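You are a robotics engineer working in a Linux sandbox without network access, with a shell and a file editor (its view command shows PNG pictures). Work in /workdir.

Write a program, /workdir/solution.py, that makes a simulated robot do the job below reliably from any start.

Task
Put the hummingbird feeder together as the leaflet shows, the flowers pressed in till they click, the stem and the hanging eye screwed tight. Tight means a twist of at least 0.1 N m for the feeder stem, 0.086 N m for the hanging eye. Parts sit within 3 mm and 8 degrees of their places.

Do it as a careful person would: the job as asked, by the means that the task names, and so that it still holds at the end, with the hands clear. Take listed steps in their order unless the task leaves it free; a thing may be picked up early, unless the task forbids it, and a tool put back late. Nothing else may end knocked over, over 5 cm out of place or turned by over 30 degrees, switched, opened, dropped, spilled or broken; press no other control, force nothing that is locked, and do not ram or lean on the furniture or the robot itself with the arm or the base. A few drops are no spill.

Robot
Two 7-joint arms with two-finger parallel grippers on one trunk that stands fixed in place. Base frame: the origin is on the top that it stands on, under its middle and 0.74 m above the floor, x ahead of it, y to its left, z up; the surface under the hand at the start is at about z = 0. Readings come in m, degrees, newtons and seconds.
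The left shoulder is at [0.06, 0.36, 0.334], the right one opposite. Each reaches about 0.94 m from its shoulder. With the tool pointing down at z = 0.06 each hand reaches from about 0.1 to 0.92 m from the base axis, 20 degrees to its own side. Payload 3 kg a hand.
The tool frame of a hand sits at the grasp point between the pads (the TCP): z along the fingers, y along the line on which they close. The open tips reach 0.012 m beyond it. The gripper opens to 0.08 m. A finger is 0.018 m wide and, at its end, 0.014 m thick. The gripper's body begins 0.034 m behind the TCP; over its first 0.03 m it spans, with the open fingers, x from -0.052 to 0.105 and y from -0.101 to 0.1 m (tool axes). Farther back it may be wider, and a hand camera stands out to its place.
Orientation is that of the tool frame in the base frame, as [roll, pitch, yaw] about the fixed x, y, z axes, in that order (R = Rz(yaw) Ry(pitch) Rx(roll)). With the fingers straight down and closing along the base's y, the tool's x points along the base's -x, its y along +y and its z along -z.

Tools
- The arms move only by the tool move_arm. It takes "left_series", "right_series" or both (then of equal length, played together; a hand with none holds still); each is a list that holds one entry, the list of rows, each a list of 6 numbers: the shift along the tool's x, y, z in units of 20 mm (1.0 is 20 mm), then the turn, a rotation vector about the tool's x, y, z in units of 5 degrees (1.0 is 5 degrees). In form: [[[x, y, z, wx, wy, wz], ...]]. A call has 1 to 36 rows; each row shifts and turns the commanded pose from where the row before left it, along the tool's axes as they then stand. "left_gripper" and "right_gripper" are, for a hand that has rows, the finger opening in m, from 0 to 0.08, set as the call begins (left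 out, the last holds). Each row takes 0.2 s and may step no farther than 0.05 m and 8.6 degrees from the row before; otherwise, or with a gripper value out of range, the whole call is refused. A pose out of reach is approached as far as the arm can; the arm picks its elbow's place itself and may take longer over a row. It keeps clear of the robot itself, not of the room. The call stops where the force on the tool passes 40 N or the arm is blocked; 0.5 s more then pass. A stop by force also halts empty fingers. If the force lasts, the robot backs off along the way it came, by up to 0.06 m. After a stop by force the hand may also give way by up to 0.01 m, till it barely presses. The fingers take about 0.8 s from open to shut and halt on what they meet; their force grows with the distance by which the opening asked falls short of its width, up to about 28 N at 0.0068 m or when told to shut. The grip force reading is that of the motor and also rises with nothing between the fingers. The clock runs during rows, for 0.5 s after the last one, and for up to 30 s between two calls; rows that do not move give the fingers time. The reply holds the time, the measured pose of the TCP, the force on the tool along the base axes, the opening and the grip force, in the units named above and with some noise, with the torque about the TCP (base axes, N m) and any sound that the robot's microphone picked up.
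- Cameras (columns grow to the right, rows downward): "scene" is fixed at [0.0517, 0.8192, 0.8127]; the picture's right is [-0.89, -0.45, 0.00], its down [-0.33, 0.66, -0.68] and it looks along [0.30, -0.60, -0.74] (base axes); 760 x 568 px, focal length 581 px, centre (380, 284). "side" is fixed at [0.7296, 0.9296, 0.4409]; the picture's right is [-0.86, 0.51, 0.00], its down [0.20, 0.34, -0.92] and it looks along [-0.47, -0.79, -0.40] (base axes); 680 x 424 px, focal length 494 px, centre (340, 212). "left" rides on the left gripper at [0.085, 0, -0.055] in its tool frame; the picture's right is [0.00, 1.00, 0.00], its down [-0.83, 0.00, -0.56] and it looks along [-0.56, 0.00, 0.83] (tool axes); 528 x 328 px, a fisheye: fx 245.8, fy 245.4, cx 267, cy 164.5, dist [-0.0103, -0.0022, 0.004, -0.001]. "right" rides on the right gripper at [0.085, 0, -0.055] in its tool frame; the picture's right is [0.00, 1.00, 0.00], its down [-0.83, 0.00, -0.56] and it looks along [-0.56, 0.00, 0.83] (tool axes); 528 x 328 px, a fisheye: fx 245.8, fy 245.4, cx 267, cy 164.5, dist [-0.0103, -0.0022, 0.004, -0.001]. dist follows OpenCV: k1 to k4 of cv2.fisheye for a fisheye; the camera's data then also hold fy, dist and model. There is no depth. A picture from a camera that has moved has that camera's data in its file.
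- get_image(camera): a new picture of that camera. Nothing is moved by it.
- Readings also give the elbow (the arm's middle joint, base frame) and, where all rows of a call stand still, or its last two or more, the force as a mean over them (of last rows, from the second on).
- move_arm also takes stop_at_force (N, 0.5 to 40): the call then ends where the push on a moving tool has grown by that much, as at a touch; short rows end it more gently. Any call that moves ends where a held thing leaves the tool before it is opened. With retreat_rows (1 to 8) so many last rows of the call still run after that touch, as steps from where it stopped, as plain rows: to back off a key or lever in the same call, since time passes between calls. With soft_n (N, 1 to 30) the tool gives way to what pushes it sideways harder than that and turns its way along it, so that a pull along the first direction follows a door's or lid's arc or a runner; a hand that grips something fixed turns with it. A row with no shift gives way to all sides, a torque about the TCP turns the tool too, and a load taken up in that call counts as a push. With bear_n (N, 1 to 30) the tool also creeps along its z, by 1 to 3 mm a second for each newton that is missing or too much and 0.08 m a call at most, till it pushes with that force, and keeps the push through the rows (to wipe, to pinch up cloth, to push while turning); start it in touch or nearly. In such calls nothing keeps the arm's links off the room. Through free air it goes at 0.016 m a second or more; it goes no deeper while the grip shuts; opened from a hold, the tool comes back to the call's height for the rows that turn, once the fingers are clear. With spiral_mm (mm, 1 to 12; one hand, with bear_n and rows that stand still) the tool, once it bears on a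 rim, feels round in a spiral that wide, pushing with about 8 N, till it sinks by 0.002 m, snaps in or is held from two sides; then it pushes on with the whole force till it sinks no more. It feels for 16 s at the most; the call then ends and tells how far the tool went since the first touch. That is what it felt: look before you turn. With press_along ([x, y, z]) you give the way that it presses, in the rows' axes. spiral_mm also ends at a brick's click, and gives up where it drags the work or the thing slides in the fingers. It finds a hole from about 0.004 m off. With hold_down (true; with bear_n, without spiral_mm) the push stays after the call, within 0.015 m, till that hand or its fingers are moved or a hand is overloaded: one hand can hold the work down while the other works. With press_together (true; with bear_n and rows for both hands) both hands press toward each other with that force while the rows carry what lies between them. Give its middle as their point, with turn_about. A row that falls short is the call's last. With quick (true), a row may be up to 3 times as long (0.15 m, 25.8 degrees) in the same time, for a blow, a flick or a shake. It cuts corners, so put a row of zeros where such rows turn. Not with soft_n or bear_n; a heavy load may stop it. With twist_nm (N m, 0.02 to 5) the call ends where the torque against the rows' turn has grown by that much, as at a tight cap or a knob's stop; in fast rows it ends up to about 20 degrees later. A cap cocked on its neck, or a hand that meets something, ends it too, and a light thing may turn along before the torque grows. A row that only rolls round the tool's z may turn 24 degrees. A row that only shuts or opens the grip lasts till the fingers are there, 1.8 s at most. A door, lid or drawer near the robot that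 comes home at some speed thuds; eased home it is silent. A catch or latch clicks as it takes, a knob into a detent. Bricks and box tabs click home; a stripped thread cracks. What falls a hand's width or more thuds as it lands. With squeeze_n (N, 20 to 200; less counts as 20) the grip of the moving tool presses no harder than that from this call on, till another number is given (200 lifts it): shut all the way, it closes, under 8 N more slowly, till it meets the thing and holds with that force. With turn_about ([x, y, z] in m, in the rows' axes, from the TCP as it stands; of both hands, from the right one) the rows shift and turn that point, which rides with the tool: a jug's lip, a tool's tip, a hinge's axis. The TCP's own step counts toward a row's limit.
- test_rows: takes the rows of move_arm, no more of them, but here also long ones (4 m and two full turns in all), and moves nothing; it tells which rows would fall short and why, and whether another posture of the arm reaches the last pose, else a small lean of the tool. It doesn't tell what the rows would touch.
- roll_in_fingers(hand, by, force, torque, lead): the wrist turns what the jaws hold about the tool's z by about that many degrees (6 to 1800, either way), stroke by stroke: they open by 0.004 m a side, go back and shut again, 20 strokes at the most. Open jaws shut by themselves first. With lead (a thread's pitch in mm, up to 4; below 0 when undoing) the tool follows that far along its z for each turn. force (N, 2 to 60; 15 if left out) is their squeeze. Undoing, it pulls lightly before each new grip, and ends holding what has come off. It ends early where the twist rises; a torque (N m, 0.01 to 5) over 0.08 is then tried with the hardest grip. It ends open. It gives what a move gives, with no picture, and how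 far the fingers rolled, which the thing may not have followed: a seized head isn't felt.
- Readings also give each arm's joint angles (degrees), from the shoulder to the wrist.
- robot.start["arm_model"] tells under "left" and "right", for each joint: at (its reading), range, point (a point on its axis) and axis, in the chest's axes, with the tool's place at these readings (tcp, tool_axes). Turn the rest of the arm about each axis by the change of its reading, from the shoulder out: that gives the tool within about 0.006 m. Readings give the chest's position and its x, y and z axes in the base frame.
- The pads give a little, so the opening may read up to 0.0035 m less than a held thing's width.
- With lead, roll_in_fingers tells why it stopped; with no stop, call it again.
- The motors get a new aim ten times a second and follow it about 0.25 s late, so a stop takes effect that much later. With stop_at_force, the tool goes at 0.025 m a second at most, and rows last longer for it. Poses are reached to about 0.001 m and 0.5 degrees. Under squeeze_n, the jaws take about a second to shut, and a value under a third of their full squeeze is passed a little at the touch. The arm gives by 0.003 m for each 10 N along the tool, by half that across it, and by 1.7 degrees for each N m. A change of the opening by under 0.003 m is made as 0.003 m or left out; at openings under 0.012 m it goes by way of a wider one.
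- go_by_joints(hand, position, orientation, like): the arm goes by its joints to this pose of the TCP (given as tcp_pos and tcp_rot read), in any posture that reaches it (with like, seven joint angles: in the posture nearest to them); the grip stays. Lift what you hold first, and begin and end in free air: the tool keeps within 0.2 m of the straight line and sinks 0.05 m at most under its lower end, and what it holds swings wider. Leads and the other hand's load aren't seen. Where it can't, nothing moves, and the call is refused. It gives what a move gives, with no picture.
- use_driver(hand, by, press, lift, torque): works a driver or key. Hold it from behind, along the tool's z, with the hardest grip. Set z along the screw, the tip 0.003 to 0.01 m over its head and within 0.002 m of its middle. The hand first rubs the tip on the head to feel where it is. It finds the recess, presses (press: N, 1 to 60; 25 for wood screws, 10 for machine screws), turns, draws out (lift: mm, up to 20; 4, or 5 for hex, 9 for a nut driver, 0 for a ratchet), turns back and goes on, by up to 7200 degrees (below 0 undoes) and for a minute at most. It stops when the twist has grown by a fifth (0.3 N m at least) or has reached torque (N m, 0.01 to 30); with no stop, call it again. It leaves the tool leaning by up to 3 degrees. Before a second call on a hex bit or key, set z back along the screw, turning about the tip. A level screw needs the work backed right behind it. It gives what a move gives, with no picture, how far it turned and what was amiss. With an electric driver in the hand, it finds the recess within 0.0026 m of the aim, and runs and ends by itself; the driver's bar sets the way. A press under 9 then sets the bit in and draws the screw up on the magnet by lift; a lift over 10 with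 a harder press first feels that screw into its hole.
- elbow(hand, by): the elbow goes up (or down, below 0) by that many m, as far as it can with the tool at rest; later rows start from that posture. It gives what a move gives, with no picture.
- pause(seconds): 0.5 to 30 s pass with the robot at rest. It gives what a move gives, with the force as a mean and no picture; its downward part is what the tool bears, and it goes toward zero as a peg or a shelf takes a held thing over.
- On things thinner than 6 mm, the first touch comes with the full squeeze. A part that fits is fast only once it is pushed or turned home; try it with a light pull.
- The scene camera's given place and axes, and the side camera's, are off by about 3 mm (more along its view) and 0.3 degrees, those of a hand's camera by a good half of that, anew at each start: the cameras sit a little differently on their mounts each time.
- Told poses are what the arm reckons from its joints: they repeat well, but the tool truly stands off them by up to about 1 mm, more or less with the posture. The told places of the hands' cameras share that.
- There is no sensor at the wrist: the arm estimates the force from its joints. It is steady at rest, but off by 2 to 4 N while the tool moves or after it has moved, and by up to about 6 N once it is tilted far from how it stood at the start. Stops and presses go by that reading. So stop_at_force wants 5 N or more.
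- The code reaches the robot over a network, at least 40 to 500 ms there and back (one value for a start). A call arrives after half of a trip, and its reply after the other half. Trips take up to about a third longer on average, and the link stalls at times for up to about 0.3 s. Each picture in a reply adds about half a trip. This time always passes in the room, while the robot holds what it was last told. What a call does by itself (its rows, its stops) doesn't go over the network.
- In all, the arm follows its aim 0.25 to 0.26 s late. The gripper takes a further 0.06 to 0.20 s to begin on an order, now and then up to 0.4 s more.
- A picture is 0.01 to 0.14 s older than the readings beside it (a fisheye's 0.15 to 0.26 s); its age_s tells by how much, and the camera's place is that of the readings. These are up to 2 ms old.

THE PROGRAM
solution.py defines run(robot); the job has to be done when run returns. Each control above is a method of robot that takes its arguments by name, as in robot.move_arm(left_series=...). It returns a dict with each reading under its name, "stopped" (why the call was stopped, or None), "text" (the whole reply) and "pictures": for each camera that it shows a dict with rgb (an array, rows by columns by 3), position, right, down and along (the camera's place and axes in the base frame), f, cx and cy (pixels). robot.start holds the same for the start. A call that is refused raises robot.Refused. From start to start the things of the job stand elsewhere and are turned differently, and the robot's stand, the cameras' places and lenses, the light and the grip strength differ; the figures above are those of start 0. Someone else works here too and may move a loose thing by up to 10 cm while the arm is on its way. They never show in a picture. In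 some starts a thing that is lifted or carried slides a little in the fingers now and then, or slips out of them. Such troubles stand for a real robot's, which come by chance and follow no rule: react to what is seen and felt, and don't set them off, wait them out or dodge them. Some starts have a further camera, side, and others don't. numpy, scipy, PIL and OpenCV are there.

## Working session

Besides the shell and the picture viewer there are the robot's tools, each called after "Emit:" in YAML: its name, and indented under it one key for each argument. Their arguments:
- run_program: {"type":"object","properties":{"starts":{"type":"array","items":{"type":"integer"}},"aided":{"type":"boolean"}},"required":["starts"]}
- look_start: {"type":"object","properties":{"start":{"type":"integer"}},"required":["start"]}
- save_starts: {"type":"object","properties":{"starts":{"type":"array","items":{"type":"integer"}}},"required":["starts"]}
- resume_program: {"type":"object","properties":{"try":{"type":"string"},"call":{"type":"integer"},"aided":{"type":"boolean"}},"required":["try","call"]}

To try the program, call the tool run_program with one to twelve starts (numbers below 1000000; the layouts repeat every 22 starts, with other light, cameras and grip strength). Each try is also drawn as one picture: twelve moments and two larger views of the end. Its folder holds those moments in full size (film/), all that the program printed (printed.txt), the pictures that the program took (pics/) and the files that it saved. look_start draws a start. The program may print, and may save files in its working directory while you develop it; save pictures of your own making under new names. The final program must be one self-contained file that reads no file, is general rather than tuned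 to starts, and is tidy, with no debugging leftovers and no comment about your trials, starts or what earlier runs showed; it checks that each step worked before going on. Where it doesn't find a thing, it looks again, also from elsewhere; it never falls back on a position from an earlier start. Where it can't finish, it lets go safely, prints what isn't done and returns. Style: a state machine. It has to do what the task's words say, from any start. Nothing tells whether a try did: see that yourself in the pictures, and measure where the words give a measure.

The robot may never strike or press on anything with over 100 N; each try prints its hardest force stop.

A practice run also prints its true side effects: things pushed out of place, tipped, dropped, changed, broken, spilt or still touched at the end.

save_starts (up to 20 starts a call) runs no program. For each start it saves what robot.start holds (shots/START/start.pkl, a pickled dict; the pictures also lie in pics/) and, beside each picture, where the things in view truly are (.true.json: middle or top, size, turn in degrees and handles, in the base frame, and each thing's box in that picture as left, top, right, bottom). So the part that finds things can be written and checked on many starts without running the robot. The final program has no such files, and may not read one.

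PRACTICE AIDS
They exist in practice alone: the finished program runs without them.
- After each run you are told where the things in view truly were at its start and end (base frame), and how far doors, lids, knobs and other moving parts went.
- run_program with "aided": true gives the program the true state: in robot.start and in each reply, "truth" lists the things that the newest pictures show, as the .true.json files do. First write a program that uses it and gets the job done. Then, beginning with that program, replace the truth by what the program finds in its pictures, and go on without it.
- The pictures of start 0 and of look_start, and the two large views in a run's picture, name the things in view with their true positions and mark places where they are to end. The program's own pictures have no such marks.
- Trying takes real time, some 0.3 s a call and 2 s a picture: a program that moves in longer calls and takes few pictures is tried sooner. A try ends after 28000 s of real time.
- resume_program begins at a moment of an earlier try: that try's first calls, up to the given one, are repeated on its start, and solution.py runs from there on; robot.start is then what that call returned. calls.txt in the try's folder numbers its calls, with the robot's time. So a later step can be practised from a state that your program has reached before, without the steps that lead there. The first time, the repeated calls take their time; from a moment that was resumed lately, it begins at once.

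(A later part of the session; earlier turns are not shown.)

```bash
cd /workdir; sed -n 331,640p src/p_job.py
```

```text
        """Brings the part over its place; both cameras tell how it stands to that place."""
        rig, arms, world, step, hand = self.rig, self.arms, self.world, self.step, self.hand
        self.seating = plan_seat(rig, step, hand, self.load)
        if self.seating is None:
            return State.HAND_OVER
        rig.park(OTHER[hand])
        rig.travel(hand, self.seating.reach)
        entry = moved(world.base(step) @ self.seating.place, UP * (step.depth + 3 * MM))[:3, 3]
        if step.thread:
            arms.wind(hand, entry, min(20 - arms.wrist_room(hand, -1), -1))
        self.watch(entry)
        for height in (HOVER, 0.008):
            arms.line(hand, self.seat_pose(step.depth + height))
            rig.check_hold(hand)
            self.measure()
        arms.line(hand, self.seat_pose(step.depth + 3 * MM))
        return State.INSERT

    def watch(self, entry):
        """Puts the other hand's camera where it sees the point from the side."""
        rig, hand = self.rig, self.hand
        space = rig.space(OTHER[hand])
        way = [self.seat_pose(z) for z in np.linspace(self.seating.slide, self.step.depth + HOVER, 4)]
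        holder = [body for T in way for body in hand_shapes(T, self.seating.opening)]
        space.other_hand += holder + [(PALM, way[0] @ shift(z=-WITHDRAW))]
        if self.step.thread:
            space.other_hand += [(PALM, wound(way[0], entry, a)) for a in range(30, 360, 30)]
        low = self.seat_pose(self.step.depth)
        own = unit((apply(low, CAMERA_MOUNT[:3, 3]) - entry) * (1, 1, 0))
        self.watching = False
        for _ in range(3):
            reach = rig.viewpoint(
                space, entry, LOW_VIEWS, self.world.known() + hand_shapes(low, self.load.width),
                lambda eye: 1.5 * (own @ unit((eye - entry) * (1, 1, 0))) ** 2)
            if reach is None or reach.cost > 7 or self.watching:
                break
            self.watching = rig.try_travel(OTHER[hand], reach)

    def both_views(self):
        hands = (self.hand, OTHER[self.hand]) if self.watching else (self.hand,)
        return [self.rig.look(hand) for hand in hands]

    def fit_with_base(self, fit, views):
        """Refines the fit of the part together with one of its base, which it gives."""
        shape = self.step.base
        under = Fit(shape, self.world.base(self.step), ON_TABLE)
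        refine([fit, under], views, [body for body in self.world.known([self.thing])
                                     if body[0] is not shape], slack=1.5)
        return under

    def measure(self):
        """Corrects the pose of the part in the hand and that of the feeder by new pictures."""
        views = self.both_views()
        self.find_load(views)
        tool = self.arms.tool(self.hand)
        held = self.load.fit(tool)
        under = self.fit_with_base(held, views)
        if held.supports.max() < 0.2 or (under.supports.max() < 0.4 and self.step.base is BASIN):
            raise Setback(f"the {self.step.part.name} and its place cannot be made out")
        if held.supports.max() > 0.4:
            self.load.T = inv(tool) @ held.T
        if under.supports.max() < 0.4:
            self.world.follow_feeder(views)
        else:
            self.world.move_feeder(under.T @ inv(under.guess), held.T[:3, 3])

    def height(self):
        """How far above its seat the part in the hand is."""
        return self.arms.tool(self.hand)[2, 3] - self.seat_pose(0)[2, 3]

    def insert(self):
        """Lowers the part into its place. If it meets the rim, it feels for the hole round it,
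        farthest along the pads, where the part may have slid. A thread is tried in any case."""
        arms, step, hand = self.arms, self.step, self.hand
        arms.clicks, clear = 0, step.depth + 3 * MM
        offsets = apply(turn(2, heading(arms.aim[hand][:, 1]) - 90), ROUND_HOLE + ROUND_HOLE[:1])
        for number, offset in enumerate(offsets):
            if number:
                clear = max(clear, self.height() + 3 * MM)
                arms.play(hand, [moved(arms.aim[hand], UP * 3 * MM),
                                 moved(self.seat_pose(clear), offset)])
                if number % 6 == 0:
                    self.measure()
                    arms.line(hand, moved(self.seat_pose(clear), offset))
            bottom = moved(self.seat_pose(self.seating.slide or -4 * MM), offset)
            arms.line(hand, bottom, stop_at_force=10)
            self.rig.check_hold(hand)
            entered = self.press_home() if step.part is FLOWERS else self.height() < step.entered
            if entered or (step.thread and number == len(ROUND_HOLE)):
                self.load.T = moved(self.load.T, -offset @ arms.aim[hand][:3, :3])
                return State.START_THREAD if step.thread else State.RELEASE
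        raise Setback(f"the {step.part.name} does not go into its place")

    def press_home(self):
        """Presses the flower down, and harder once its peg is in the port, till it clicks; tells
        whether it did."""
        arms, hand = self.arms, self.hand
        for push in FLOWER_PUSHES:
            if arms.clicks or (push == FLOWER_PUSHES[-1] and self.height() > self.step.entered):
                break
            arms.press(hand, push)
        arms.press(hand, 0)
        return arms.clicks > 0

    def stroke(self, axis, degrees, push, **options):
        """Turns the part in the fingers clockwise; the push keeps the feeder from turning along.
        Tells by how many degrees the hand went."""
        arms, hand = self.arms, self.hand
        arms.line(hand, moved(arms.aim[hand], -UP * push))
        turned = arms.wind(hand, axis, degrees, PITCH, **options)
        arms.relax(hand)
        return turned

    def start_thread(self):
        """Gives the part its first stroke. If the thread has caught, the feeder comes along when
        the part is pulled up a little."""
        arms, world, step, hand = self.arms, self.world, self.step, self.hand
        turned = self.stroke((arms.aim[hand] @ self.load.T)[:3, 3], arms.wrist_room(hand, 1),
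                             FIRM_PUSH)
        low, base = arms.aim[hand], world.base(step)
        arms.line(hand, moved(low, UP * PULL))
        views, blockers = self.both_views(), [b for b in world.known() if b[0] is not step.base]
        fit = max((refine([Fit(step.base, moved(base, UP * z), (1.5, 1.5, 3, 1, 1, 2))], views,
                          blockers, slack=1.5) for z in (0, PULL)), key=Fit.merit)
        if fit.supports.max() > 0.4 and fit.T[2, 3] - base[2, 3] < 0.35 * PULL:
            raise Setback(f"the thread of the {step.part.name} has not caught")
        arms.line(hand, low)
        self.load.thing.fast, self.load.thing.to_turn = False, step.thread.degrees + 30 - turned
        return State.RELEASE

    def release(self):
        """Lets go and draws the hand back."""
        arms, hand, load = self.arms, self.hand, self.load
        self.thing, load.thing.T = load.thing, self.seat_pose(0) @ load.T
        self.rig.load[hand] = None
        (self.world.loose if self.thing.fast else self.world.seated).append(self.thing)
        self.let_go(self.seating.opening)
        self.seating = None
        return State.CHECK if self.thing.fast else State.SCREW

    def let_go(self, opening):
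        arms, hand = self.arms, self.hand
        arms.grip(hand, opening)
        arms.line(hand, arms.aim[hand] @ shift(z=-WITHDRAW))
        arms.line(hand, moved(arms.aim[hand], UP * 0.02), opening=WIDE_OPEN)

    def check(self):
        """Looks whether the part sits in its place; if that is in doubt, it is inspected."""
        fit = Fit(self.thing.part.shape, self.thing.T, (3, 3, 3, 5, 5, 5))
        under = self.fit_with_base(fit, self.both_views())
        if under.supports.max() > 0.4:
            self.world.move_feeder(under.T @ inv(under.guess), fit.T[:3, 3])
        self.thing.T = fit.T
        return State.CHOOSE if fit.supports.max() > 0.45 and self.accept() else State.INSPECT

    def accept(self):
        """Counts the thing as seated if it is; tells whether."""
        if self.thing.part is not self.step.part or not self.world.seat(self.thing, self.step):
            return False
        self.note_progress()
        return True

    def note_progress(self):
        self.effort, self.poor_views, self.rig.layings = 0, [], []

    def come_to_thread(self, candidates):
        """Puts the open fingers round the part that stands on its thread."""
        rig, thing = self.rig, self.thing
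        plan = plan_turning(rig, thing, candidates)
        if plan is None:
            raise Setback(f"there is no room to turn the {thing.part.name}")
        hand = self.hand = plan.hand
        rig.park(OTHER[hand])
        rig.travel(hand, plan.reach)
        for back in (0.03, 0.0):
            self.centre_fingers(plan, back)
        return plan

    def centre_fingers(self, plan, back=0.0):
        """Looks where the feeder stands now, and brings the fingers to their grip at the spin that
        the hand has, or that far short of it."""
        arms, hand, thing = self.arms, self.hand, self.thing
        self.world.follow_feeder([self.rig.look(hand)])
        arms.aim[hand] = arms.tool(hand)
        T = moved(thing.T @ plan.grip.T, UP * PITCH * max(thing.to_turn, 0) / 360)
        T = wound(T, thing.T[:3, 3], heading(T[:, 1]) - heading(arms.aim[hand][:, 1]))
        if not arms.line(hand, T @ shift(z=-back), opening=plan.opening, stop_at_force=10):
            raise Setback(f"the fingers met something at the {thing.part.name}")

    def shut_on_thread(self, plan):
        self.arms.shut(self.hand, SQUEEZE)
        if not -4 * MM < self.arms.opening(self.hand) - plan.grip.width < 3 * MM:
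            raise Setback(f"the fingers missed the {self.thing.part.name}")

    def screw(self):
        """Runs the part down its thread, stroke by stroke."""
        arms, thing = self.arms, self.thing
        plan = self.come_to_thread(self.step.thread.running)
        hand = plan.hand
        while thing.to_turn > 0:
            lacking = thing.to_turn + 10 - arms.wrist_room(hand, 1)
            if lacking > 0:
                arms.wind(hand, thing.T[:3, 3], -min(lacking, arms.wrist_room(hand, -1)), step=20)
                self.centre_fingers(plan)
            self.shut_on_thread(plan)
            turned = self.stroke(thing.T[:3, 3], min(thing.to_turn + 1, arms.wrist_room(hand, 1)),
                                 FIRM_PUSH)
            thing.to_turn -= turned
            arms.grip(hand, plan.opening)
            if thing.to_turn > 0 and turned < 20:
                raise Setback(f"the hand has no room to turn the {thing.part.name}")
        self.let_go(plan.opening)
        return State.TIGHTEN

    def tighten(self):
        """At the end of its thread the part takes the feeder along under a light push. It is then
        turned under a firm push till the pads slip, and the feeder is set back as it faced."""
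        arms, world, thing = self.arms, self.world, self.thing
        plan = self.come_to_thread(self.step.thread.firm)
        hand, axis = plan.hand, thing.T[:3, 3]
        self.shut_on_thread(plan)
        arms.line(hand, moved(arms.aim[hand], -UP * LIGHT_PUSH))
        for _ in range(2):
            arms.wind(hand, axis, 24, PITCH, step=4)
            if world.follow_feeder([self.rig.look(hand)]) > 3:
                break
        else:
            thing.to_turn = 120.0
            arms.relax(hand)
            self.let_go(plan.opening)
            return State.SCREW
        self.stroke(thing.T[:3, 3], 22, FIRM_PUSH - LIGHT_PUSH, step=3)
        world.follow_feeder([self.rig.look(hand)])
        strayed, axis = min(wrap(self.facing - heading(world.basin[:, 0])), 60), thing.T[:3, 3]
        if strayed > 8:
            arms.line(hand, moved(arms.aim[hand], UP * PULL / 2))
            world.move_feeder(wound(np.eye(4), axis, arms.wind(hand, axis, -strayed, step=4)), axis)
            arms.line(hand, moved(arms.aim[hand], -UP * PULL / 2))
        self.let_go(plan.opening)
        return State.CHECK_SCREW

    def check_screw(self):
        """Looks from the side whether the tight part has come down to its seat."""
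        world, thing = self.world, self.thing
        world.follow_feeder([self.rig.look(self.hand)])
        view = self.look_at(thing, LOW_VIEWS, self.poor_views[-4:])
        fits = [Fit(thing.part.shape, thing.T @ turn(2, a), (1.5, 1.5, 3, 1, 1, 20))
                for a in range(0, max(thing.part.period, 1), 30)]
        fit, under = max(((fit, self.fit_with_base(fit, [view])) for fit in fits),
                         key=lambda pair: pair[0].merit())
        proud = (inv(under.T @ self.step.places[0]) @ fit.T)[2, 3]
        if fit.support < 0.3 or proud > 2.2 * MM:
            self.poor_views.append(view)
            thing.to_turn = 120.0
            raise Setback(f"the {thing.part.name} is not seen to be down on its seat")
        thing.fast = True
        self.note_progress()
        return State.CHOOSE

    def recover(self):
        """Draws both hands back from whatever they are at, to look at everything anew. With a part
        in hand, every other try goes without that."""
        rig, arms = self.rig, self.arms
        if self.thing:
            self.troubles.append(self.thing.centre)
        for hand in sorted(HANDS, key=lambda hand: rig.load[hand] is not None):
            load, T = rig.load[hand], arms.tool(hand)
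            if load:
                load.setbacks += 1
                rise = self.step.depth + HOVER - self.height() if self.seating else 0.0
                arms.line(hand, moved(T, UP * max(rise, 0.03 * (T[2, 3] < 0.3))))
            elif not rig.is_parked(hand):
                arms.relax(hand)
                arms.grip(hand, arms.opening(hand) + 8 * MM)
                arms.line(hand, T @ shift(z=-WITHDRAW), stop_at_force=15)
                arms.grip(hand, WIDE_OPEN)
        self.seating = self.world.stuck = None
        at_once = any(load and load.setbacks % 2 for load in rig.load.values())
        return State.CHOOSE if at_once else State.SURVEY

    def finish(self):
        """Tells what is not done, lays down what is still held, and takes the hands clear."""
        for step in self.world.steps_left():
            print(f"Not done: {len(step.places) - self.world.count(step.part)} x {step.part.name}")
        if self.world.steps_left():
            print(f"The last setback: {self.setback}")
        self.effort = PATIENCE
        if any(self.rig.load.values()):
            with suppress(Setback):
                self.put_down()
        if any(self.rig.load.values()):
            T = self.arms.tool(self.hand)
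            self.arms.line(self.hand, moved(T, -UP * T[2, 3]), stop_at_force=8)
            self.rig.load[self.hand] = None
            self.let_go(self.arms.opening(self.hand) + 9 * MM)
        for hand in HANDS:
            with suppress(Setback):
                self.rig.park(hand)
        return State.DONE


def run(robot):
    Job(robot).run()
```

```bash
cd /workdir; cat src/k_arms.py; cat tmp/lg.sh tmp/mv.sh; tmp/lg.sh 032_start19 | tail -60
```

```text
# --------------------------------------------------------------------------------------------
# The robot's controls, in poses
# --------------------------------------------------------------------------------------------

class Arms:
    """Sends moves and keeps the newest readings."""

    def __init__(self, robot):
        self.robot, self.reply = robot, robot.start
        self.readings = dict(robot.start)
        self.aim = {hand: self.tool(hand) for hand in HANDS}
        self.resting, self.clicks = True, 0
        self.mount = {hand: calibrate_camera(robot.start["pictures"][hand], self.opening(hand))
                      for hand in HANDS}

    def call(self, control, **arguments):
        try:
            self.reply = getattr(self.robot, control)(**arguments)
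        except self.robot.Refused as refusal:
            raise Setback(f"{control} was refused: {refusal}") from None
        self.readings.update(self.reply)
        self.resting = control in ("pause", "get_image")
        self.clicks += any(sound in self.reply.get("heard", "") for sound in ("snap", "click"))
        return self.reply

    def tool(self, hand):
        R = Rotation.from_euler("xyz", self.readings[hand + "_tcp_rot"], degrees=True).as_matrix()
        return pose(self.readings[hand + "_tcp_pos"], R)

    def joints(self, hand):
        return np.array(self.readings[hand + "_joint angles"], float)

    def opening(self, hand):
        return float(np.clip(self.readings[hand + "_finger_gap"], 0, WIDE_OPEN))

    def force(self, hand):
        return np.array(self.readings[hand + "_ft_force"], float)

    def series(self, hand, poses):
        rows = []
        for A, B in zip([self.aim[hand]] + poses, poses):
            D = inv(A) @ B
            rows.append([*(D[:3, 3] / 0.02), *(np.degrees(rotvec(D[:3, :3])) / 5)])
        return {hand + "_series": [np.round(rows, 5).tolist()]}

    def play(self, hand, poses, opening=None, **options):
        """Takes the tool through these poses; tells whether the move ran to its end."""
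        if opening is not None:
            options[hand + "_gripper"] = float(np.clip(opening, 0, WIDE_OPEN))
        reply = self.call("move_arm", **self.series(hand, poses), **options)
        short = reply["stopped"] or "out of reach" in reply["text"]
        self.aim[hand] = self.tool(hand) if short else poses[-1]
        return not short

    def line(self, hand, T, step=0.03, **options):
        distance = gap_between(self.aim[hand], T)[0]
        return self.play(hand, between(self.aim[hand], T, max(step, distance / 30)), **options)

    def grip(self, hand, opening):
        self.play(hand, [self.aim[hand]], opening)

    def shut(self, hand, squeeze=200):
        self.play(hand, [self.aim[hand]], 0.0, squeeze_n=squeeze)

    def relax(self, hand):
        """Takes back whatever the tool presses with."""
        self.line(hand, self.tool(hand))

    def press(self, hand, depth):
        """Aims straight down, that far below where the tool stands."""
        aim = self.aim[hand]
        self.line(hand, moved(aim, UP * (self.tool(hand)[2, 3] - depth - aim[2, 3])), step=1.5 * MM)

    def wrist_room(self, hand, way):
        """By how many degrees the tool can still roll about its z, forward (1) or back (-1)."""
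        low, high = JOINT_RANGE[6] + (14, -14)
        now = self.joints(hand)[6]
        return max(high - now if (way > 0) == (hand == "right") else now - low, 1.0)

    def wind(self, hand, axis, degrees, pitch=0.0, step=15):
        """Turns the tool clockwise about the vertical through this point, sinking with the pitch,
        and keeps off where the arm would fall short; tells by how many degrees it got."""
        start = self.aim[hand]
        angles = np.linspace(0, degrees, int(abs(degrees) / step) + 2)[1:]
        poses = [moved(wound(start, axis, a), -UP * pitch * a / 360) for a in angles]
        verdict = self.call("test_rows", **self.series(hand, poses))["text"]
        short = re.search(r"fall short: row (\d+)", verdict)
        self.play(hand, poses[:max(int(short[1]) - 2, 0)] or [start] if short else poses)
        got = heading(start[:, 1]) - heading(self.aim[hand][:, 1])
        return degrees / 2 + wrap(got - degrees / 2)

    def swing(self, hand, joints):
        """Goes to this posture by the joints; tells whether the robot agreed to."""
        T = tool_pose(hand, joints)
        try:
            reply = self.call("go_by_joints", hand=hand, position=T[:3, 3].tolist(),
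                              orientation=np.array(roll_pitch_yaw(T)).tolist(),
                              like=np.asarray(joints).tolist())
        except Setback:
            return False
        self.aim[hand] = self.tool(hand) if reply["stopped"] else T
        return True

    def pause(self, seconds=0.5):
        self.call("pause", seconds=seconds)

    def picture(self, hand):
        if not self.resting:
            self.pause()
        return self.call("get_image", camera=hand)["pictures"][hand]
#!/bin/bash
# condensed log: lg.sh RUN
grep -v '  fit\|TRUE\|  survey\|CHOOSE ->\|RELEASE ->\|SURVEY ->\|RECOVER ->' /workdir/runs/$1/log.txt | sed -E 's/ +cpu [0-9]$//; s/array\(\[ ?//; s/\]\)//; s/ [0-9]+s\]/]/; s/feeding //; s/feeder //; s/INSPECT -> FETCH /I/; s/ALIGN -> INSERT/A/; s/INSERT -> RELEASE/In/; s/CHECK -> CHOOSE/ok/; s/FETCH -> ALIGN /F/; s/ +/ /g; s/[\x27]//g' | cut -c1-${2:-110} | tr '\n' ' ' | sed 's/ok /ok\n/g'; echo
#!/bin/bash
# mv.sh RUN a b
awk -v a=$2 -v b=$3 '$1 ~ /^[0-9]+$/ && $1>=a && $1<=b' /workdir/runs/$1/moves.txt | sed -E "s/'head pan, tilt': [^]]*\],? ?//; s/'stops so far': [^,}]*,? ?//; s/ +/ /g; s/\{\}//g; s/move_arm/mv/; s/go_by_joints/gj/; s/'//g" | cut -c1-${4:-170}
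[34] I(perch, 0.11, -0.08, 0.01, tilt 36) [43] Fleft [57] A [58] In [64] ok
[74] I(perch, 0.1 , -0.2 , 0.01, tilt 36) [82] FETCH -> PUT_DOWN left [88] PUT_DOWN -> INSPECT [94] I(perch, 0.23, -0.03, 0.01, tilt 35) [106] Fright [118] A [119] In [125] ok
[133] I(perch, 0.42, -0.44, 0.01, tilt 36) [142] Fright [154] A [155] In [161] ok
[170] I(perch, 0.19, -0.44, 0.01, tilt 37) [180] FETCH -> PUT_DOWN right [189] PUT_DOWN -> INSPECT [195] I(perch, 0.2 , 0.21, 0.01, tilt 36) [205] FETCH -> PUT_DOWN right [212] PUT_DOWN -> INSPECT [218] I(perch, 0.2 , 0.15, 0.01, tilt 36) [227] Fright [241] A [242] In [248] ok
[257] I(cover, 0.29, 0.34, 0.01, tilt 0) [266] Fright [277] A [278] In [284] ok
[293] I(flower, 0.46, -0.14, 0.01, tilt 124) [302] FETCH -> PUT_DOWN left [309] PUT_DOWN -> INSPECT [315] I(flower, 0.2 , -0.06, 0.01, tilt 123) [324] FETCH -> HAND_OVER left cpu 10 [341] HAND_OVER -> ALIGN [355] A [357] In [363] ok
[372] I(flower, 0.54, -0.07, 0.01, tilt 0) [381] Fright [394] A [396] In [402] ok
[411] I(flower, 0.47, -0.24, 0.01, tilt 5) [422] Fleft [435] A [437] In [443] ok
[452] I(flower, 0.2 , -0.26, 0.01, tilt 0) [461] Fleft [474] A [476] In [482] ok
[494] I(stem, 0.41, -0.21, 0.05, tilt 0) [505] Fleft [520] A [521] INSERT -> START_THREAD [532] START_THREAD -> RELEASE [596] SCREW -> TIGHTEN [624] TIGHTEN -> CHECK_SCREW [630] CHECK_SCREW -> CHOOSE [636] I(rain guard, 0.51, 0.32, 0.04, tilt 0) [645] Fleft [657] A [658] In [664] ok
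[672] I(bead, 0.39, 0.21, 0.01, tilt 0) [683] Fright [695] A [698] In [704] CHECK -> INSPECT [711] INSPECT -> CHOOSE (bead, 0.35, 0.03, 0.16, tilt 0) [719] I(ant moat, 0.31, 0.48, 0.01, tilt 0) [728] Fleft [740] A [741] In [747] ok
[755] INSPECT SETBACK the hanging eye cannot be made out  [788] I(hanging eye, 0.46, 0.45, 0.01, tilt 92) [793] FETCH SETBACK the fingers met something at the hanging eye  [826] I(hanging eye, 0.46, 0.45, 0.01, tilt 95) [835] FETCH -> PUT_DOWN left [841] PUT_DOWN -> INSPECT [847] I(hanging eye, 0.5 , 0.2 , 0.01, tilt 92) [859] FETCH -> HAND_OVER right [876] HAND_OVER -> ALIGN [890] A [891] INSERT -> START_THREAD [902] START_THREAD -> RELEASE [1000] SCREW -> TIGHTEN [1029] TIGHTEN -> CHECK_SCREW [1034] CHECK_SCREW -> CHOOSE [1037] FINISH -> DONE 
```

```bash
cd /workdir; grep -n 'TRUE' runs/032_start19/log.txt | head -3 | cut -c1-250; grep -n 'TRUE' runs/032_start19/log.txt | grep -i basin | awk '{print}' | cut -c1-160 | awk 'NR%6==0' | tail -30; tmp/mv.sh 032_start19 1005 1030 200
```

```text
479:[522 697s] TRUE engage basin -89.0 off [0.11 2.14] dyaw 0.6 stem-basin 127.0 z 0.1350
480:[527 703s] TRUE stroke 278/278 grip 34 basin -92.0 off [-0.89  0.14] dyaw -2.4 stem-basin -148.0 z 0.1340
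494:[556 737s] TRUE stroke 298/298 grip 31 basin -93.0 off [-0.85 -0.02] dyaw -1.4 stem-basin -85.0 z 0.1340
506:[592 785s] TRUE stroke 297/297 grip 33 basin -96.0 off [ 0.17 -0.34] dyaw -0.9 stem-basin 126.0 z 0.1320
745:[948 1242s] TRUE stroke 300/300 grip 26 basin -91.0 off [-0.92 -0.84] dyaw 0.7 stem-basin 118.0 z 0.1310 eye-stem 91.0 z 0.2200
1006 mv left {stop_at_force: 10, left_gripper: 0.04} [351.1 28.6 241.6] F [-0.4 1. -2.2] M [-0.12 -0.07 0.07] gap 39.6 0.0 
1007 pause {seconds: 0.5} 
1009 mv left {stop_at_force: 10, left_gripper: 0.04} [350.2 28.3 210.9] F [-2.1 1. -0.5] M [-0.16 -0.16 0. ] gap 39.6 0.0 
1010 mv left {squeeze_n: 28, left_gripper: 0.0} [350.3 28.1 211. ] F [-2.5 0.4 -0.7] M [-0.13 -0.17 -0.02] gap 23.1 25.8 
1011 mv left  [350.3 28.1 211. ] F [-2.6 -0.1 -0.5] M [-0.12 -0.18 -0.03] gap 23.1 25.9 
1013 mv left  [350.5 27.6 211. ] F [-0.9 0.5 -2. ] M [-0.07 -0.03 -0.01] gap 22.8 24.9 
1014 pause {seconds: 0.5} 
1016 mv left  [350.5 27.6 211. ] F [-3.3 3.2 7.2] M [ 0. -0.04 -0.05] gap 22.8 25.5 
1018 mv left  [351.7 26.7 210.2] F [0.3 1.9 5. ] M [-0.08 -0.04 0.19] gap 23.1 25.7 
1019 mv left  [351.6 26.7 210.2] F [ 0. 2.5 -0.7] M [-0.12 -0.02 0.05] gap 23.1 25.6 
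1021 pause {seconds: 0.5} 
1023 mv left  [351.3 26.5 212.3] F [ 1.3 0.8 -6.7] M [-0.03 0.08 -0.03] gap 23.1 26.0 
1025 mv left  [351.1 26.2 212. ] F [ 1.2 -0.4 -6.7] M [ 0.02 0.17 -0.02] gap 23.1 25.6 
1026 mv left  [351.7 26. 210.2] F [ 0.5 0.1 -0.7] M [ 0. 0.02 -0.03] gap 23.1 25.9 
1027 mv left {left_gripper: 0.04} [351.7 26. 210.1] F [ 0.8 -0.6 -1.5] M [ 0.02 0.03 -0.03] gap 39.9 0.1 
1028 mv left  [351.2 26.2 255.2] F [-1.5 0.7 -0.2] M [ 0.01 -0.19 -0.14] gap 39.9 0.0 
1029 mv left {left_gripper: 0.08} [351.7 26.3 275.1] F [-0.6 -0.3 -0.8] M [-0.02 -0.08 -0.03] gap 80.1 0.0 
1030 pause {seconds: 0.5} 
```

```bash
cd /workdir; cat tmp/z_dev.py; cat tmp/chk.py
```

```text
# ---- dev harness
import pickle, time, io, base64, zlib, traceback, os
np.set_printoptions(precision=2, suppress=True, linewidth=200)
NAMED = {k: v for k, v in list(globals().items()) if isinstance(v, (Shape, Part))}
for _p in (PERCHES, FLOWERS, COVERS, STEMS, GUARDS, BEADS, MOATS, EYES):
    NAMED.update({f"{_p.name}#{i}": g for i, g in enumerate(_p.grips)})
for _k, _t in (("stemthread", STEM_THREAD), ("eyethread", EYE_THREAD)):
    NAMED.update({f"{_k}#{i}": g for i, g in enumerate(_t.running + _t.firm)})
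NAMED.update({f"step{i}": s for i, s in enumerate(STEPS)}); NAMED.update({f"state{s.name}": s for s in State})
CLASSES = {k: v for k, v in list(globals().items()) if isinstance(v, type) and v.__module__ == Job.__module__}
NAMED.update(CLASSES)
IDS = {id(v): k for k, v in NAMED.items()}
class _P(pickle.Pickler):
    def persistent_id(self, o):
        if DEV.get("robot") is not None and o is DEV["robot"]: return "robot"
        if id(o) in IDS: return IDS[id(o)]
        if isinstance(o, View): return ("view", dict(o.__dict__, rgb=o.rgb.astype(np.uint8), cues={}))
        if isinstance(o, dict) and "pictures" in o and o["pictures"]: return ("dict", {k: v for k, v in o.items() if k != "pictures"})
class _U(pickle.Unpickler):
    def persistent_load(self, k):
        if k == "robot": return DEV.get("robot")
        if isinstance(k, tuple):
            if k[0] == "dict": return k[1]
            v = View.__new__(View); v.__dict__.update(k[1]); v.rgb = v.rgb.astype(np.float32); return v
        return NAMED[k]
def dumps(o): f = io.BytesIO(); _P(f).dump(o); return f.getvalue()
def loads(b): return _U(io.BytesIO(b)).load()
DEV = dict(n=0, t=0, job=None)
def log(*a):
    if DEV.get("robot") is None: return print(*a)
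    with open("log.txt", "a") as f: print(f"[{DEV['n']} {DEV['t']:.0f}s]", *a, file=f)
def keep(tag, o):
    if DEV.get("robot") is None: return
    with open("events.pkl", "ab") as f: pickle.dump((DEV["n"], tag, dumps(o)), f)
_call = Arms.call
def _logged(self, control, **kw):
    try: r = _call(self, control, **kw)
    except Setback as e:
        log("REFUSED", e, kw.get("hand"), self.joints(kw["hand"]) if "hand" in kw else "", np.round(kw.get("like", 0))); raise
    DEV["n"] += 1; DEV["t"] = r.get("t", DEV["t"])
    if r.get("truth"): DEV["truth"] = r["truth"]
    if control == "test_rows" and "fall short" in r["text"]: log("TEST", r["text"][:200])
    if control not in ("get_image", "test_rows"):
        h = kw.get("hand") or next((x for x in HANDS if x + "_series" in kw), None)
        opts = {k: (round(v, 4) if isinstance(v, float) else v) for k, v in kw.items() if k not in ("hand", "position", "orientation", "like") and "series" not in k}
        extra = {k: v for k, v in r.items() if k not in ("t", "text", "pictures", "truth", "stopped") and "joints allow" not in k and not any(k.endswith(e) for e in ("tcp_pos", "tcp_rot", "ft_force", "wrist_torque", "finger_gap", "gripper_force", "joint angles", "elbow", "mean force")) and not k.startswith("chest")}
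        with open("moves.txt", "a") as f:
            print(DEV["n"], control, h or "", opts, *((np.array(r[h + "_tcp_pos"]) * 1000, "F", np.array(r[h + "_ft_force"]), "M", np.array(r[h + "_wrist_torque"]), "gap %.1f" % (r[h + "_finger_gap"] * 1000), r[h + "_gripper_force"]) if h else ()), (r["stopped"] or "")[:70], extra or "", file=f)
        with open("texts.txt", "a") as f: print(DEV["n"], r.get("text"), file=f)
    return r
Arms.call = _logged
_refine = refine
def refine(fits, views, blockers=(), *a, **k):
    r = _refine(fits, views, blockers, *a, **k)
    job = DEV["job"]
    if job and job.state.name in ("ALIGN", "CHECK", "FETCH", "HAND_OVER", "INSERT", "START_THREAD", "SCREW", "RELEASE", "RAKE", "TIGHTEN", "CHECK_SCREW") and fits[0].stiffness[0, 0] != 1 / (8 * MM):
        log("  fit", *(f"| {IDS.get(id(f.shape))} d{f.drift()[:3] * 1000} r{np.degrees(f.drift()[3:])} sup{f.supports} n{f.counts}" for f in fits))
        keep("fit", (fits, views, blockers))
    return r
def _wrap(name):
    inner = getattr(Job, name)
    def method(self):
        keep("state " + name, self); c = time.process_time()
        try:
            nxt = inner(self)
        except Exception as e:
            DEV.setdefault("setbacks", []).append(f"{DEV['n']} {name}: {e}")
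            log(name.upper(), "SETBACK", e, "" if isinstance(e, Setback) else traceback.format_exc()); raise
        log(name.upper(), "->", nxt.name, (self.thing.part.name, self.thing.centre.round(3), "tilt %.0f" % angle(self.thing.T[:3, 2], UP)) if name == "inspect" and self.thing else (self.hand if name == "fetch" else ""), "cpu %.0f" % (time.process_time() - c))
        return nxt
    setattr(Job, name, method)
def instrument():
    for s in State:
        if hasattr(Job, s.name.lower()): _wrap(s.name.lower())
_survey = World.survey
def _survey2(self, views, *a, **k):
    keep("survey", views); r = _survey(self, views, *a, **k)
    log("  survey", [(t.part.name[-6:], *(t.centre[:2] * 1000).round().astype(int).tolist()) for t in self.loose]); return r
World.survey = _survey2
SNAP = None
def run(robot):
    DEV["robot"] = robot; instrument()
    if SNAP:
        DEV["n"] = SNAP[0]; job = loads(zlib.decompress(base64.b64decode(SNAP[1]))); job.arms.readings.update(robot.start)
    else:
        job = Job(robot)
    DEV["job"] = job
    try:
        job.run()
    except Exception:
        log(traceback.format_exc()); print(traceback.format_exc()[-400:])
    keep("state end", job)
    print("seated", len(job.world.seated), "t %.0f" % DEV["t"], "cpu %.0f" % time.process_time(), [x[:70] for x in DEV.get("setbacks", [])[:5]], len(DEV.get("setbacks", [])))

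_play = Arms.play
def _play2(self, hand, poses, opening=None, **o):
    ok = _play(self, hand, poses, opening, **o)
    if ok and DEV.get("robot") is not None:
        D = self.tool(hand) @ inv(poses[-1])
        with open("moves.txt", "a") as f: print("      off aim", (self.tool(hand)[:3, 3] - poses[-1][:3, 3]) * 1000, np.degrees(rotvec(D[:3, :3])), file=f)
    return ok
Arms.play = _play2


def _yaws(self, tag):
    if not (DEV.get("robot") is not None and DEV["robot"].start.get("truth")): return
    keep_ = self.arms.reply, self.arms.resting
    self.arms.call('get_image', camera='scene'); self.arms.reply, self.arms.resting = keep_
    y = {t['name'].split()[-1]: (t['yaw'], t['centre']) for t in DEV['truth'] if t['name'] in ('feeder basin', 'feeder stem', 'hanging eye')}
    s = ['TRUE', tag]
    if 'basin' in y: s += ['basin %.1f' % y['basin'][0], 'off', (np.array(y['basin'][1][:2]) - self.world.basin[:2, 3]) * 1000, 'dyaw %.1f' % wrap(y['basin'][0] - heading(self.world.basin[:, 0]), 90)]
    if 'stem' in y and 'basin' in y: s += ['stem-basin %.1f z %.4f' % (wrap(y['stem'][0] - y['basin'][0]), y['stem'][1][2])]
    if 'eye' in y and 'stem' in y and self.step.part is EYES: s += ['eye-stem %.1f z %.4f' % (wrap(y['eye'][0] - y['stem'][0]), y['eye'][1][2])]
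    log(*s)
_stroke = Job.stroke
def _stroke2(self, axis, degrees, push, **o):
    if self.state is State.START_THREAD: _yaws(self, 'engage')
    r = _stroke(self, axis, degrees, push, **o)
    _yaws(self, 'stroke %.0f/%.0f grip %.0f' % (r, degrees, self.arms.readings[self.hand + '_gripper_force'])); return r
Job.stroke = _stroke2
import sys,re,glob
for d in sorted(glob.glob(f'/workdir/runs/{sys.argv[1]}_start*')):
    L=open(d+'/log.txt').read(); M=open(d+'/moves.txt').read()
    heard=re.findall(r"'heard': '([^']*)'",M); h={k:heard.count(k) for k in set(heard)}
    out=[d.split('/')[-1],h]
    T=[l for l in L.splitlines() if 'TRUE' in l]
    w=lambda a:(a+180)%360-180
    if T:
        for l in T:
            if 'engage' in l: out.append('off'+re.search(r'off (\[[^]]*\])',l)[1].replace('  ',' ')+' z'+l.split()[-1])
        es=[l for l in T if 'engage' in l]
        s0=float(re.search(r'stem-basin (\S+)',[l for l in es if 'eye-stem' not in l][-1])[1])
        sm=[float(re.search(r'stem-basin (\S+)',l)[1]) for l in T if 'eye-stem' not in l][-1]
        s1=float(re.search(r'stem-basin (\S+)',T[-1])[1]); out.append('stem over %.0f then %.0f'%(w(s0-sm),w(s0-s1)))
        if 'eye-stem' in T[-1]:
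            e0=float(re.search(r'eye-stem (\S+)',es[-1])[1]); out.append('eye over %.0f'%w(e0-float(re.search(r'eye-stem (\S+)',T[-1])[1])))
    out.append('extra screws %d'%L.count('TIGHTEN -> SCREW')); out.append('tests %d'%L.count(' TEST '))
    hops=[int(b)-int(a) for a,b in re.findall(r'\[(\d+) \d+s\] ALIGN -> INSERT.*\n(?:.*  fit.*\n)*\[(\d+) \d+s\] INSERT',L)]; out.append('insert calls %s'%[x for x in hops if x>2])
    print(*out)
```

```bash
cd /workdir; cat src/i_world.py; grep -n "def wrap" -A6 src/a_head.py
```

```text
# --------------------------------------------------------------------------------------------
# What is known about the table
# --------------------------------------------------------------------------------------------

SMALL_PARTS = {"red": ((PERCHES,), 30 * MM), "brass": ((FLOWERS, EYES), 21 * MM),
               "green": ((BEADS, MOATS), 34 * MM)}
LUMP = Shape("dark", [lathe([(30, -12), (30, 28)], 10)], spacing=20)
UNSEEN = Shape("dark", [box((130, 800), (-1000, 1000), (0, 160)), Solid(
    [(x, y, z) for y in (-1000, 1000) for x, z in ((520, 0), (640, 270), (800, 270), (800, 0))])],
    spacing=300)
NEXT_TABLE = Shape("dark", [box((-300, 900), (0, 600), (0, 250))], spacing=300)


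class Thing:
    """A part at a pose, or, unless posed, just a patch of colour that may be one of some kinds.
    A part on a thread is not fast till it is tight; it has so many degrees yet to turn."""

    def __init__(self, kinds, T, posed=True):
        self.kinds, self.T, self.posed = kinds, T, posed
        self.fast, self.to_turn = True, 0.0

    @property
    def part(self):
        return self.kinds[0]

    @property
    def centre(self):
        return apply(self.T, self.part.shape.middle) if self.posed else self.T[:3, 3]

    @property
    def small(self):
        return self.part not in (COVERS, GUARDS, STEMS)

    def body(self):
        return self.part.shape if self.posed else LUMP, self.T


class World:
    """The poses of the leaflet, the block and the basin, the loose parts and the seated ones, and
    the loose part that is stuck where no hand can take it, if one is to be raked out."""

    def __init__(self):
        self.leaflet = self.block = self.basin = None
        self.ends = None
        self.loose, self.seated = [], []
        self.stuck = None

    @property
    def wall(self):
        return 0.76 if self.leaflet is None else self.leaflet[0, 3] + LEAFLET_DEPTH * MM + 0.01

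    def count(self, part):
        return sum(thing.part is part and thing.fast for thing in self.seated)

    def steps_left(self):
        return [step for step in STEPS if self.count(step.part) < len(step.places)]

    def wanted(self, kinds):
        return tuple(part for part in kinds if any(step.part is part for step in self.steps_left()))

    def base(self, step):
        """The pose of what the part of this step goes on."""
        return next(T for shape, T in self.feeder() if shape is step.base)

    def feeder(self):
        return [(BASIN, self.basin)] + [thing.body() for thing in self.seated]

    def free_places(self, step):
        taken = [thing.T[:3, 3] for thing in self.seated if thing.part is step.part]
        return [place for place in step.places if all(
            np.linalg.norm(apply(self.base(step), place[:3, 3]) - p) > 0.02 for p in taken)]

    def seat(self, thing, step):
        """Counts the loose thing as seated if it lies in one of the step's free places."""
        for place, spin in product(self.free_places(step), step.spins):
            seat = self.base(step) @ place @ spin
            off = inv(seat) @ thing.T
            if step.spins is ANY_SPIN:
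                seat = seat @ turn(2, heading(off[:, 0]))
            apart = apply(thing.T, step.part.shape.middle) - apply(seat, step.part.shape.middle)
            if np.linalg.norm(apart) < 3 * MM and gap_between(seat, thing.T)[1] < 8:
                thing.T = seat
                self.loose.remove(thing)
                self.seated.append(thing)
                return True
        return False

    def known(self, without=()):
        """The (shape, pose) of everything whose pose is known."""
        fixed = [(LEAFLET, self.leaflet), (BLOCK, self.block), (BASIN, self.basin)]
        return [(shape, T) for shape, T in fixed if T is not None and shape not in without] + [
            thing.body() for thing in self.seated + self.loose
            if thing.posed and thing not in without]

    def obstacles(self, without=()):
        found = self.known(without) + [thing.body() for thing in self.loose
                                       if not thing.posed and thing not in without]
        if self.ends is None:
            return found + [(UNSEEN, np.eye(4))]
        return found + [(NEXT_TABLE, shift(y=self.ends[0] - 0.7)),
                        (NEXT_TABLE, shift(y=self.ends[1] + 0.1))]

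    def ground(self, xy):
        """The height of what a loose part lies on at these places."""
        points = np.concatenate([xy, np.full(np.shape(xy)[:-1] + (1,), 0.01)], axis=-1)
        z = np.zeros(points.shape[:-1])
        if self.block is not None:
            z[BLOCK.distance(apply(inv(self.block), points)) < 0] = BLOCK_TOP * MM
        if self.count(COVERS):
            z[np.linalg.norm(xy - self.basin[:2, 3], axis=-1) < 0.076] = (
                BASIN_RIM + COVER_PLATE) * MM
        return z

    def move_feeder(self, D, point):
        """Moves the basin and all that is seated on it as D moves that point of the feeder; it
        stays level and on the table."""
        former = self.basin
        self.basin = moved(wound(former, point, -heading(D[:, 0])), apply(D, point) - point)
        self.basin[2, 3] = np.clip(self.basin[2, 3], -MM, MM)
        for thing in self.seated:
            thing.T = self.basin @ inv(former) @ thing.T

    def chart(self, views, colour=None, without=(), **region):
        """A chart of the robot's own table, without the leaflet and the known things of a colour."""
        hidden = [(shape, T) for shape, T in self.known(without)
                  if shape.colour == colour or shape is LEAFLET]
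        chart = Chart(views, hidden, **region)
        chart.valid = (chart.xy[..., 1] > self.ends[0]) & (chart.xy[..., 1] < self.ends[1])
        for shape, T in hidden:
            if shape in (LEAFLET, BLOCK, COVER):
                chart.valid &= ~chart.covered(shape, T, T[2, 3] + 2 * MM, 8 * MM)
        return chart

    def survey(self, views):
        """Finds everything anew in views of the whole table."""
        used = [thing.part for thing in self.seated]
        self.loose, self.leaflet, self.block = [], None, None
        self.ends = table_ends(Chart(views))
        chart = self.chart(views)
        self.leaflet, self.block = (fit.T if fit else None
                                    for fit in (find_leaflet(chart), find_block(chart)))
        chart = self.chart(views)
        self.locate_feeder(chart)
        if COVERS not in used:
            self.add(COVERS, find_cover(chart))
        if GUARDS not in used:
            self.add(GUARDS, find_guard(self.chart(views, "red"), self.known()))
        if STEMS not in used:
            chart = self.chart(views, "brass")
            self.add(STEMS, find_standing_stem(chart, self.ground, self.known())
                     or find_lying_stem(chart, self.ground, self.known()))
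        self.restock(views)

    def add(self, part, fit):
        if fit:
            self.loose.append(Thing((part,), fit.T))

    def locate_feeder(self, chart):
        T = find_covered_basin(chart) if self.count(COVERS) else find_basin(chart)
        if T is None:
            raise Setback("the basin is not to be seen")
        if self.basin is None:
            self.basin = frame(T[:3, 3], UP, T[:3, 1])
        T = min((T @ Q for Q in QUARTERS), key=lambda T: gap_between(T, self.basin)[1])
        self.move_feeder(T @ inv(self.basin), self.basin[:3, 3])
        if self.count(COVERS):
            self.follow_feeder(chart.views)

    def follow_feeder(self, views):
        """Corrects the pose of the feeder by its cover and perches; tells by how many degrees it
        has turned clockwise."""
        blockers = [body for body in self.known() if body[0] not in (BASIN, COVER, PERCH)]
        for spins in ((0, 6, 12), range(0, 90, 6)):
            fit = best_fit(COVER_AND_PERCHES, [self.basin @ turn(2, -a) for a in spins], views,
                           blockers)
            if fit.support > 0.55:
                break
        if fit.support < 0.3:
            raise Setback("the feeder cannot be made out")
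        D = fit.T @ inv(self.basin)
        self.move_feeder(D, apply(self.basin, COVER_AND_PERCHES.middle))
        return -heading(D[:, 0])

    def restock(self, views, middle=None, radius=0.13):
        """Lists the patches of colour that no known thing explains, all over the table or round
        a point, and strikes off the small things that are plainly gone."""
        region = {} if middle is None else dict(low=middle[:2] - radius - 0.04,
                                                high=middle[:2] + radius + 0.04)

        def within(point):
            return middle is None or np.linalg.norm((point - middle)[:2]) < radius

        for thing in self.loose:
            thing.kinds = self.wanted(thing.kinds) or thing.kinds
        for colour, (kinds, size) in SMALL_PARTS.items():
            kinds = self.wanted(kinds)
            if not kinds:
                continue
            small = [thing for thing in self.loose if thing.part in kinds and within(thing.centre)]
            chart = self.chart(views, colour, small, **region)
            z = self.ground(chart.xy) + 0.012
            image = chart.map(colour, z, 3)
            for thing in small:
                if chart.area(image, thing.centre, 0.7 * size) < 25 and all(
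                        view.seen(thing.centre[None], self.known([thing]))[0] for view in views):
                    self.loose.remove(thing)
            listed = [thing for thing in self.loose if thing.part in kinds]
            for spot in filter(within, chart.spots(image, z, size)):
                if all(np.linalg.norm((thing.centre - spot)[:2]) > size for thing in listed):
                    self.loose.append(Thing(kinds, pose(spot), posed=False))
                    continue
                thing = min(listed, key=lambda thing: np.linalg.norm((thing.centre - spot)[:2]))
                if not thing.posed:
                    thing.T = pose(spot)

    def identify(self, thing, views):
        """Finds out what the thing is and how it lies; tells whether the views show that. Unless
        they show it well, it may still be of its other kinds."""
        blockers = self.known([thing])
        ground = float(self.ground(thing.centre[:2]))
        fits = [find_pose(part, thing.centre, views, blockers, ground, [thing.T][:thing.posed])
                for part in thing.kinds]
        fit, part = max(zip(fits, thing.kinds), key=lambda pair: pair[0].score * pair[0].support)
        if fit.support < 0.4 or fit.purities.mean() < 0.3:
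            return False
        sure = fit.support > 0.6 and fit.purities.mean() > 0.5
        thing.kinds = (part, *(other for other in thing.kinds if other is not part and not sure))
        thing.T, thing.posed = self.rested(part, fit.T), True
        self.loose = [other for other in self.loose if other.posed or thing.small
                      or shape_gap(as_balls([other.centre], 0), [thing.body()]) > 0.01]
        return True

    def rested(self, part, T):
        """The pose, made level and set on the ground if it is nearly so."""
        about = pose(part.shape.middle)
        if part is BEADS and T[2, 2] < 0:
            T = T @ about @ FLIP @ inv(about)
        if angle(T[:3, 2], UP * np.sign(T[2, 2])) < {PERCHES: 0, STEMS: 0, BEADS: 15}.get(part, 5):
            T = frame(apply(T, part.shape.middle), UP * np.sign(T[2, 2]), T[:3, 1]) @ inv(about)
        corners = apply(T, part.shape.corners)
        lowest = corners[np.argmin(corners[:, 2])]
        drop = lowest[2] - self.ground(lowest[:2])
        return moved(T, -UP * drop) if abs(drop) < 3 * MM else T
119:def wrap(degrees, period=360.0):
120-    return (degrees + period / 2) % period - period / 2
121-
122-
123-def frame(position, z, y):
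124-    """The pose with this z axis and a y axis as near to y as can be."""
125-    z = unit(z)
```

```bash
cd /workdir; cat tmp/lib.py | head -50; sed -n '/^\[100[0-9] /,$p' runs/032_start19/log.txt | cut -c1-200 | tail -40
```

```text
import glob,pickle,time,sys,json
for _f in sorted(glob.glob('/workdir/src/[a-y]_*.py')): exec(compile(open(_f).read(),_f,'exec'))
from PIL import Image
np.set_printoptions(precision=3,suppress=True,linewidth=200)
def save(rows,name='/workdir/tmp/v.png'):
    R=[]
    for r in rows:
        h=max(i.shape[0] for i in r); R.append(np.hstack([np.pad(i,((0,h-i.shape[0]),(0,2),(0,0))) for i in r]))
    w=max(r.shape[1] for r in R)
    Image.fromarray(np.vstack([np.pad(r,((0,2),(0,w-r.shape[1]),(0,0))) for r in R])).save(name)
def grid(ims,cols,name='/workdir/tmp/v.png'): save([ims[i:i+cols] for i in range(0,len(ims),cols)],name)
def overlay(view,shape,T,size=300,half=None,blockers=(),text='',cue=None):
    rows=contour_rows(shape,T,view,blockers,2)
    c=view.project(apply(T,shape.middle))
    uv=view.project(rows[:,:3])
    if half is None: half=max(np.abs(uv-c).max()+6,12) if len(uv) else 60
    s=size/(2*half); M=np.array([[s,0,size/2-s*c[0]],[0,s,size/2-s*c[1]]])
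    src=(255*(view.rgb/255)**0.8) if cue is None else np.dstack([view.cue(cue)*255]*3)
    im=cv2.warpAffine(src.astype(np.uint8),M,(size,size),flags=cv2.INTER_CUBIC)
    for p,r in zip(uv,rows):
        q=(M@[*p,1]*16).round().astype(int)
        cv2.circle(im,tuple(q),14,(0,255,0) if r[7]>0.3 and abs(r[6])<1 else (0,80,255),-1,cv2.LINE_AA,4)
    cv2.putText(im,text,(2,12),0,0.42,(255,255,255),1)
    return im
def start(n): return pickle.load(open(f'/workdir/shots/{n}/start.pkl','rb'))
def data(name): 
    D=pickle.load(open(f'/workdir/runs/{name}/shots.pkl','rb')); return D

def mkview(s):
    h=s['hand'];o=HANDS[h=='left'];T=s['pose'][h]
    bl=[(PALM_BODY,T)]+[(FINGER_SHADOW,T@F) for F in finger_poses(s['gap'][h])]+hand_shapes(s['pose'][o],s['gap'][o])+FIXTURES
    return View(s['pic'],T@s['mount'],bl,np.concatenate([robot_balls(k,s['q'][k],0.08)[0] for k in HANDS]))
exec(open('/workdir/tmp/z_dev.py').read())
def events(name):
    f=open(f'/workdir/runs/{name}/events.pkl','rb'); E=[]
    try:
        while True: E.append(pickle.load(f))
    except EOFError: return E
def state(name,n,tag='state'):
    return loads(next(b for k,t,b in events(name) if k==n and tag in t and t.startswith('state')))
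def showfits(name,calls,size=220,cols=6):
    ims=[]
    for k,t,b in events(name):
        if t=='fit' and k in calls:
            fits,views,bl=loads(b)
            for f in fits:
                for v in views[:2]: ims.append(overlay(v,f.shape,f.T,size,blockers=list(bl)+[(o.shape,o.T) for o in fits if o is not f],text=str(k)))
    grid(ims,cols)
exec(open('/workdir/tmp/fake.py').read())
def survey_views(name):
[1000 1307s] SCREW -> TIGHTEN  cpu 3
[1005 1316s]   fit | COVER_AND_PERCHES d[ 0.14 -0.96  0.43] r[-0.04  0.   -0.36] sup[0.83] n[347]
[1005 1316s]   fit | COVER_AND_PERCHES d[ 0.15 -0.96  0.42] r[-0.04  0.    5.64] sup[0.83] n[346]
[1005 1316s]   fit | COVER_AND_PERCHES d[ 0.   -1.2   0.21] r[-0.03  0.    2.21] sup[0.24] n[111]
[1008 1319s]   fit | COVER_AND_PERCHES d[-0.13  0.2   0.24] r[-0.05  0.01  0.01] sup[0.82] n[331]
[1008 1319s]   fit | COVER_AND_PERCHES d[-0.13  0.2   0.24] r[-0.05  0.01  6.01] sup[0.82] n[331]
[1008 1319s]   fit | COVER_AND_PERCHES d[0.29 0.55 0.12] r[-0.03  0.    1.09] sup[0.24] n[103]
[1015 1327s]   fit | COVER_AND_PERCHES d[-0.21 -1.41  0.05] r[-0.01  0.   -4.31] sup[0.2] n[91]
[1015 1327s]   fit | COVER_AND_PERCHES d[-0.23 -1.54  0.1 ] r[-0.02  0.    0.5 ] sup[0.22] n[96]
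[1015 1327s]   fit | COVER_AND_PERCHES d[-0.47 -1.2   0.42] r[-0.03  0.01 -8.6 ] sup[0.85] n[352]
[1020 1331s] TRUE stroke 22/22 grip 26 basin -114.0 off [0.63 0.98] dyaw -1.6 stem-basin 111.0 z 0.1310 eye-stem 163.0 z 0.2180
[1022 1332s]   fit | COVER_AND_PERCHES d[0.54 0.01 0.15] r[-0.06  0.02 -1.25] sup[0.85] n[385]
[1022 1332s]   fit | COVER_AND_PERCHES d[0.53 0.01 0.15] r[-0.06  0.02  4.75] sup[0.85] n[385]
[1022 1332s]   fit | COVER_AND_PERCHES d[0.53 0.01 0.15] r[-0.06  0.02 10.75] sup[0.85] n[385]
[1029 1341s] TIGHTEN -> CHECK_SCREW  cpu 1
[1031 1342s]   fit | COVER_AND_PERCHES d[ 0.07 -1.8   0.  ] r[-0.03  0.03 -0.16] sup[0.76] n[407]
[1031 1342s]   fit | COVER_AND_PERCHES d[ 0.07 -1.8  -0.  ] r[-0.03  0.03  5.84] sup[0.76] n[408]
[1031 1342s]   fit | COVER_AND_PERCHES d[ 0.07 -1.78  0.01] r[-0.03  0.04 11.84] sup[0.76] n[410]
[1034 1345s]   fit | EYE d[ 1.17  0.12 -2.4 ] r[-1.06  0.43 31.89] sup[0.64] n[105] | MOAT d[-1.07 -0.78 -1.45] r[-0.05  0.09  0.  ] sup[0.7] n[186]
[1034 1345s]   fit | EYE d[ 1.08  0.07 -2.36] r[-1.15  0.39  1.57] sup[0.66] n[107] | MOAT d[-1.07 -0.78 -1.45] r[-0.05  0.09  0.  ] sup[0.7] n[186]
[1034 1345s]   fit | EYE d[ 0.82 -0.25 -2.24] r[-0.22  0.41  4.68] sup[0.73] n[139] | MOAT d[-1.07 -0.78 -1.45] r[-0.05  0.09  0.  ] sup[0.7] n[186]
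[1034 1345s]   fit | EYE d[ 0.83 -0.25 -2.24] r[ -0.3    0.35 -25.28] sup[0.73] n[139] | MOAT d[-1.07 -0.78 -1.45] r[-0.05  0.09  0.  ] sup[0.7] n[186]
[1034 1345s]   fit | EYE d[ 0.86 -0.23 -2.27] r[ -0.34   0.3  -55.23] sup[0.74] n[141] | MOAT d[-1.07 -0.78 -1.45] r[-0.05  0.09 -0.  ] sup[0.7] n[186]
[1034 1345s]   fit | EYE d[ 1.16  0.11 -2.4 ] r[-1.02  0.46 61.64] sup[0.63] n[105] | MOAT d[-1.07 -0.78 -1.45] r[-0.05  0.09  0.  ] sup[0.7] n[186]
[1034 1345s] CHECK_SCREW -> CHOOSE  cpu 1
[1034 1345s] CHOOSE -> FINISH  cpu 0
[1037 1352s] FINISH -> DONE  cpu 0
```

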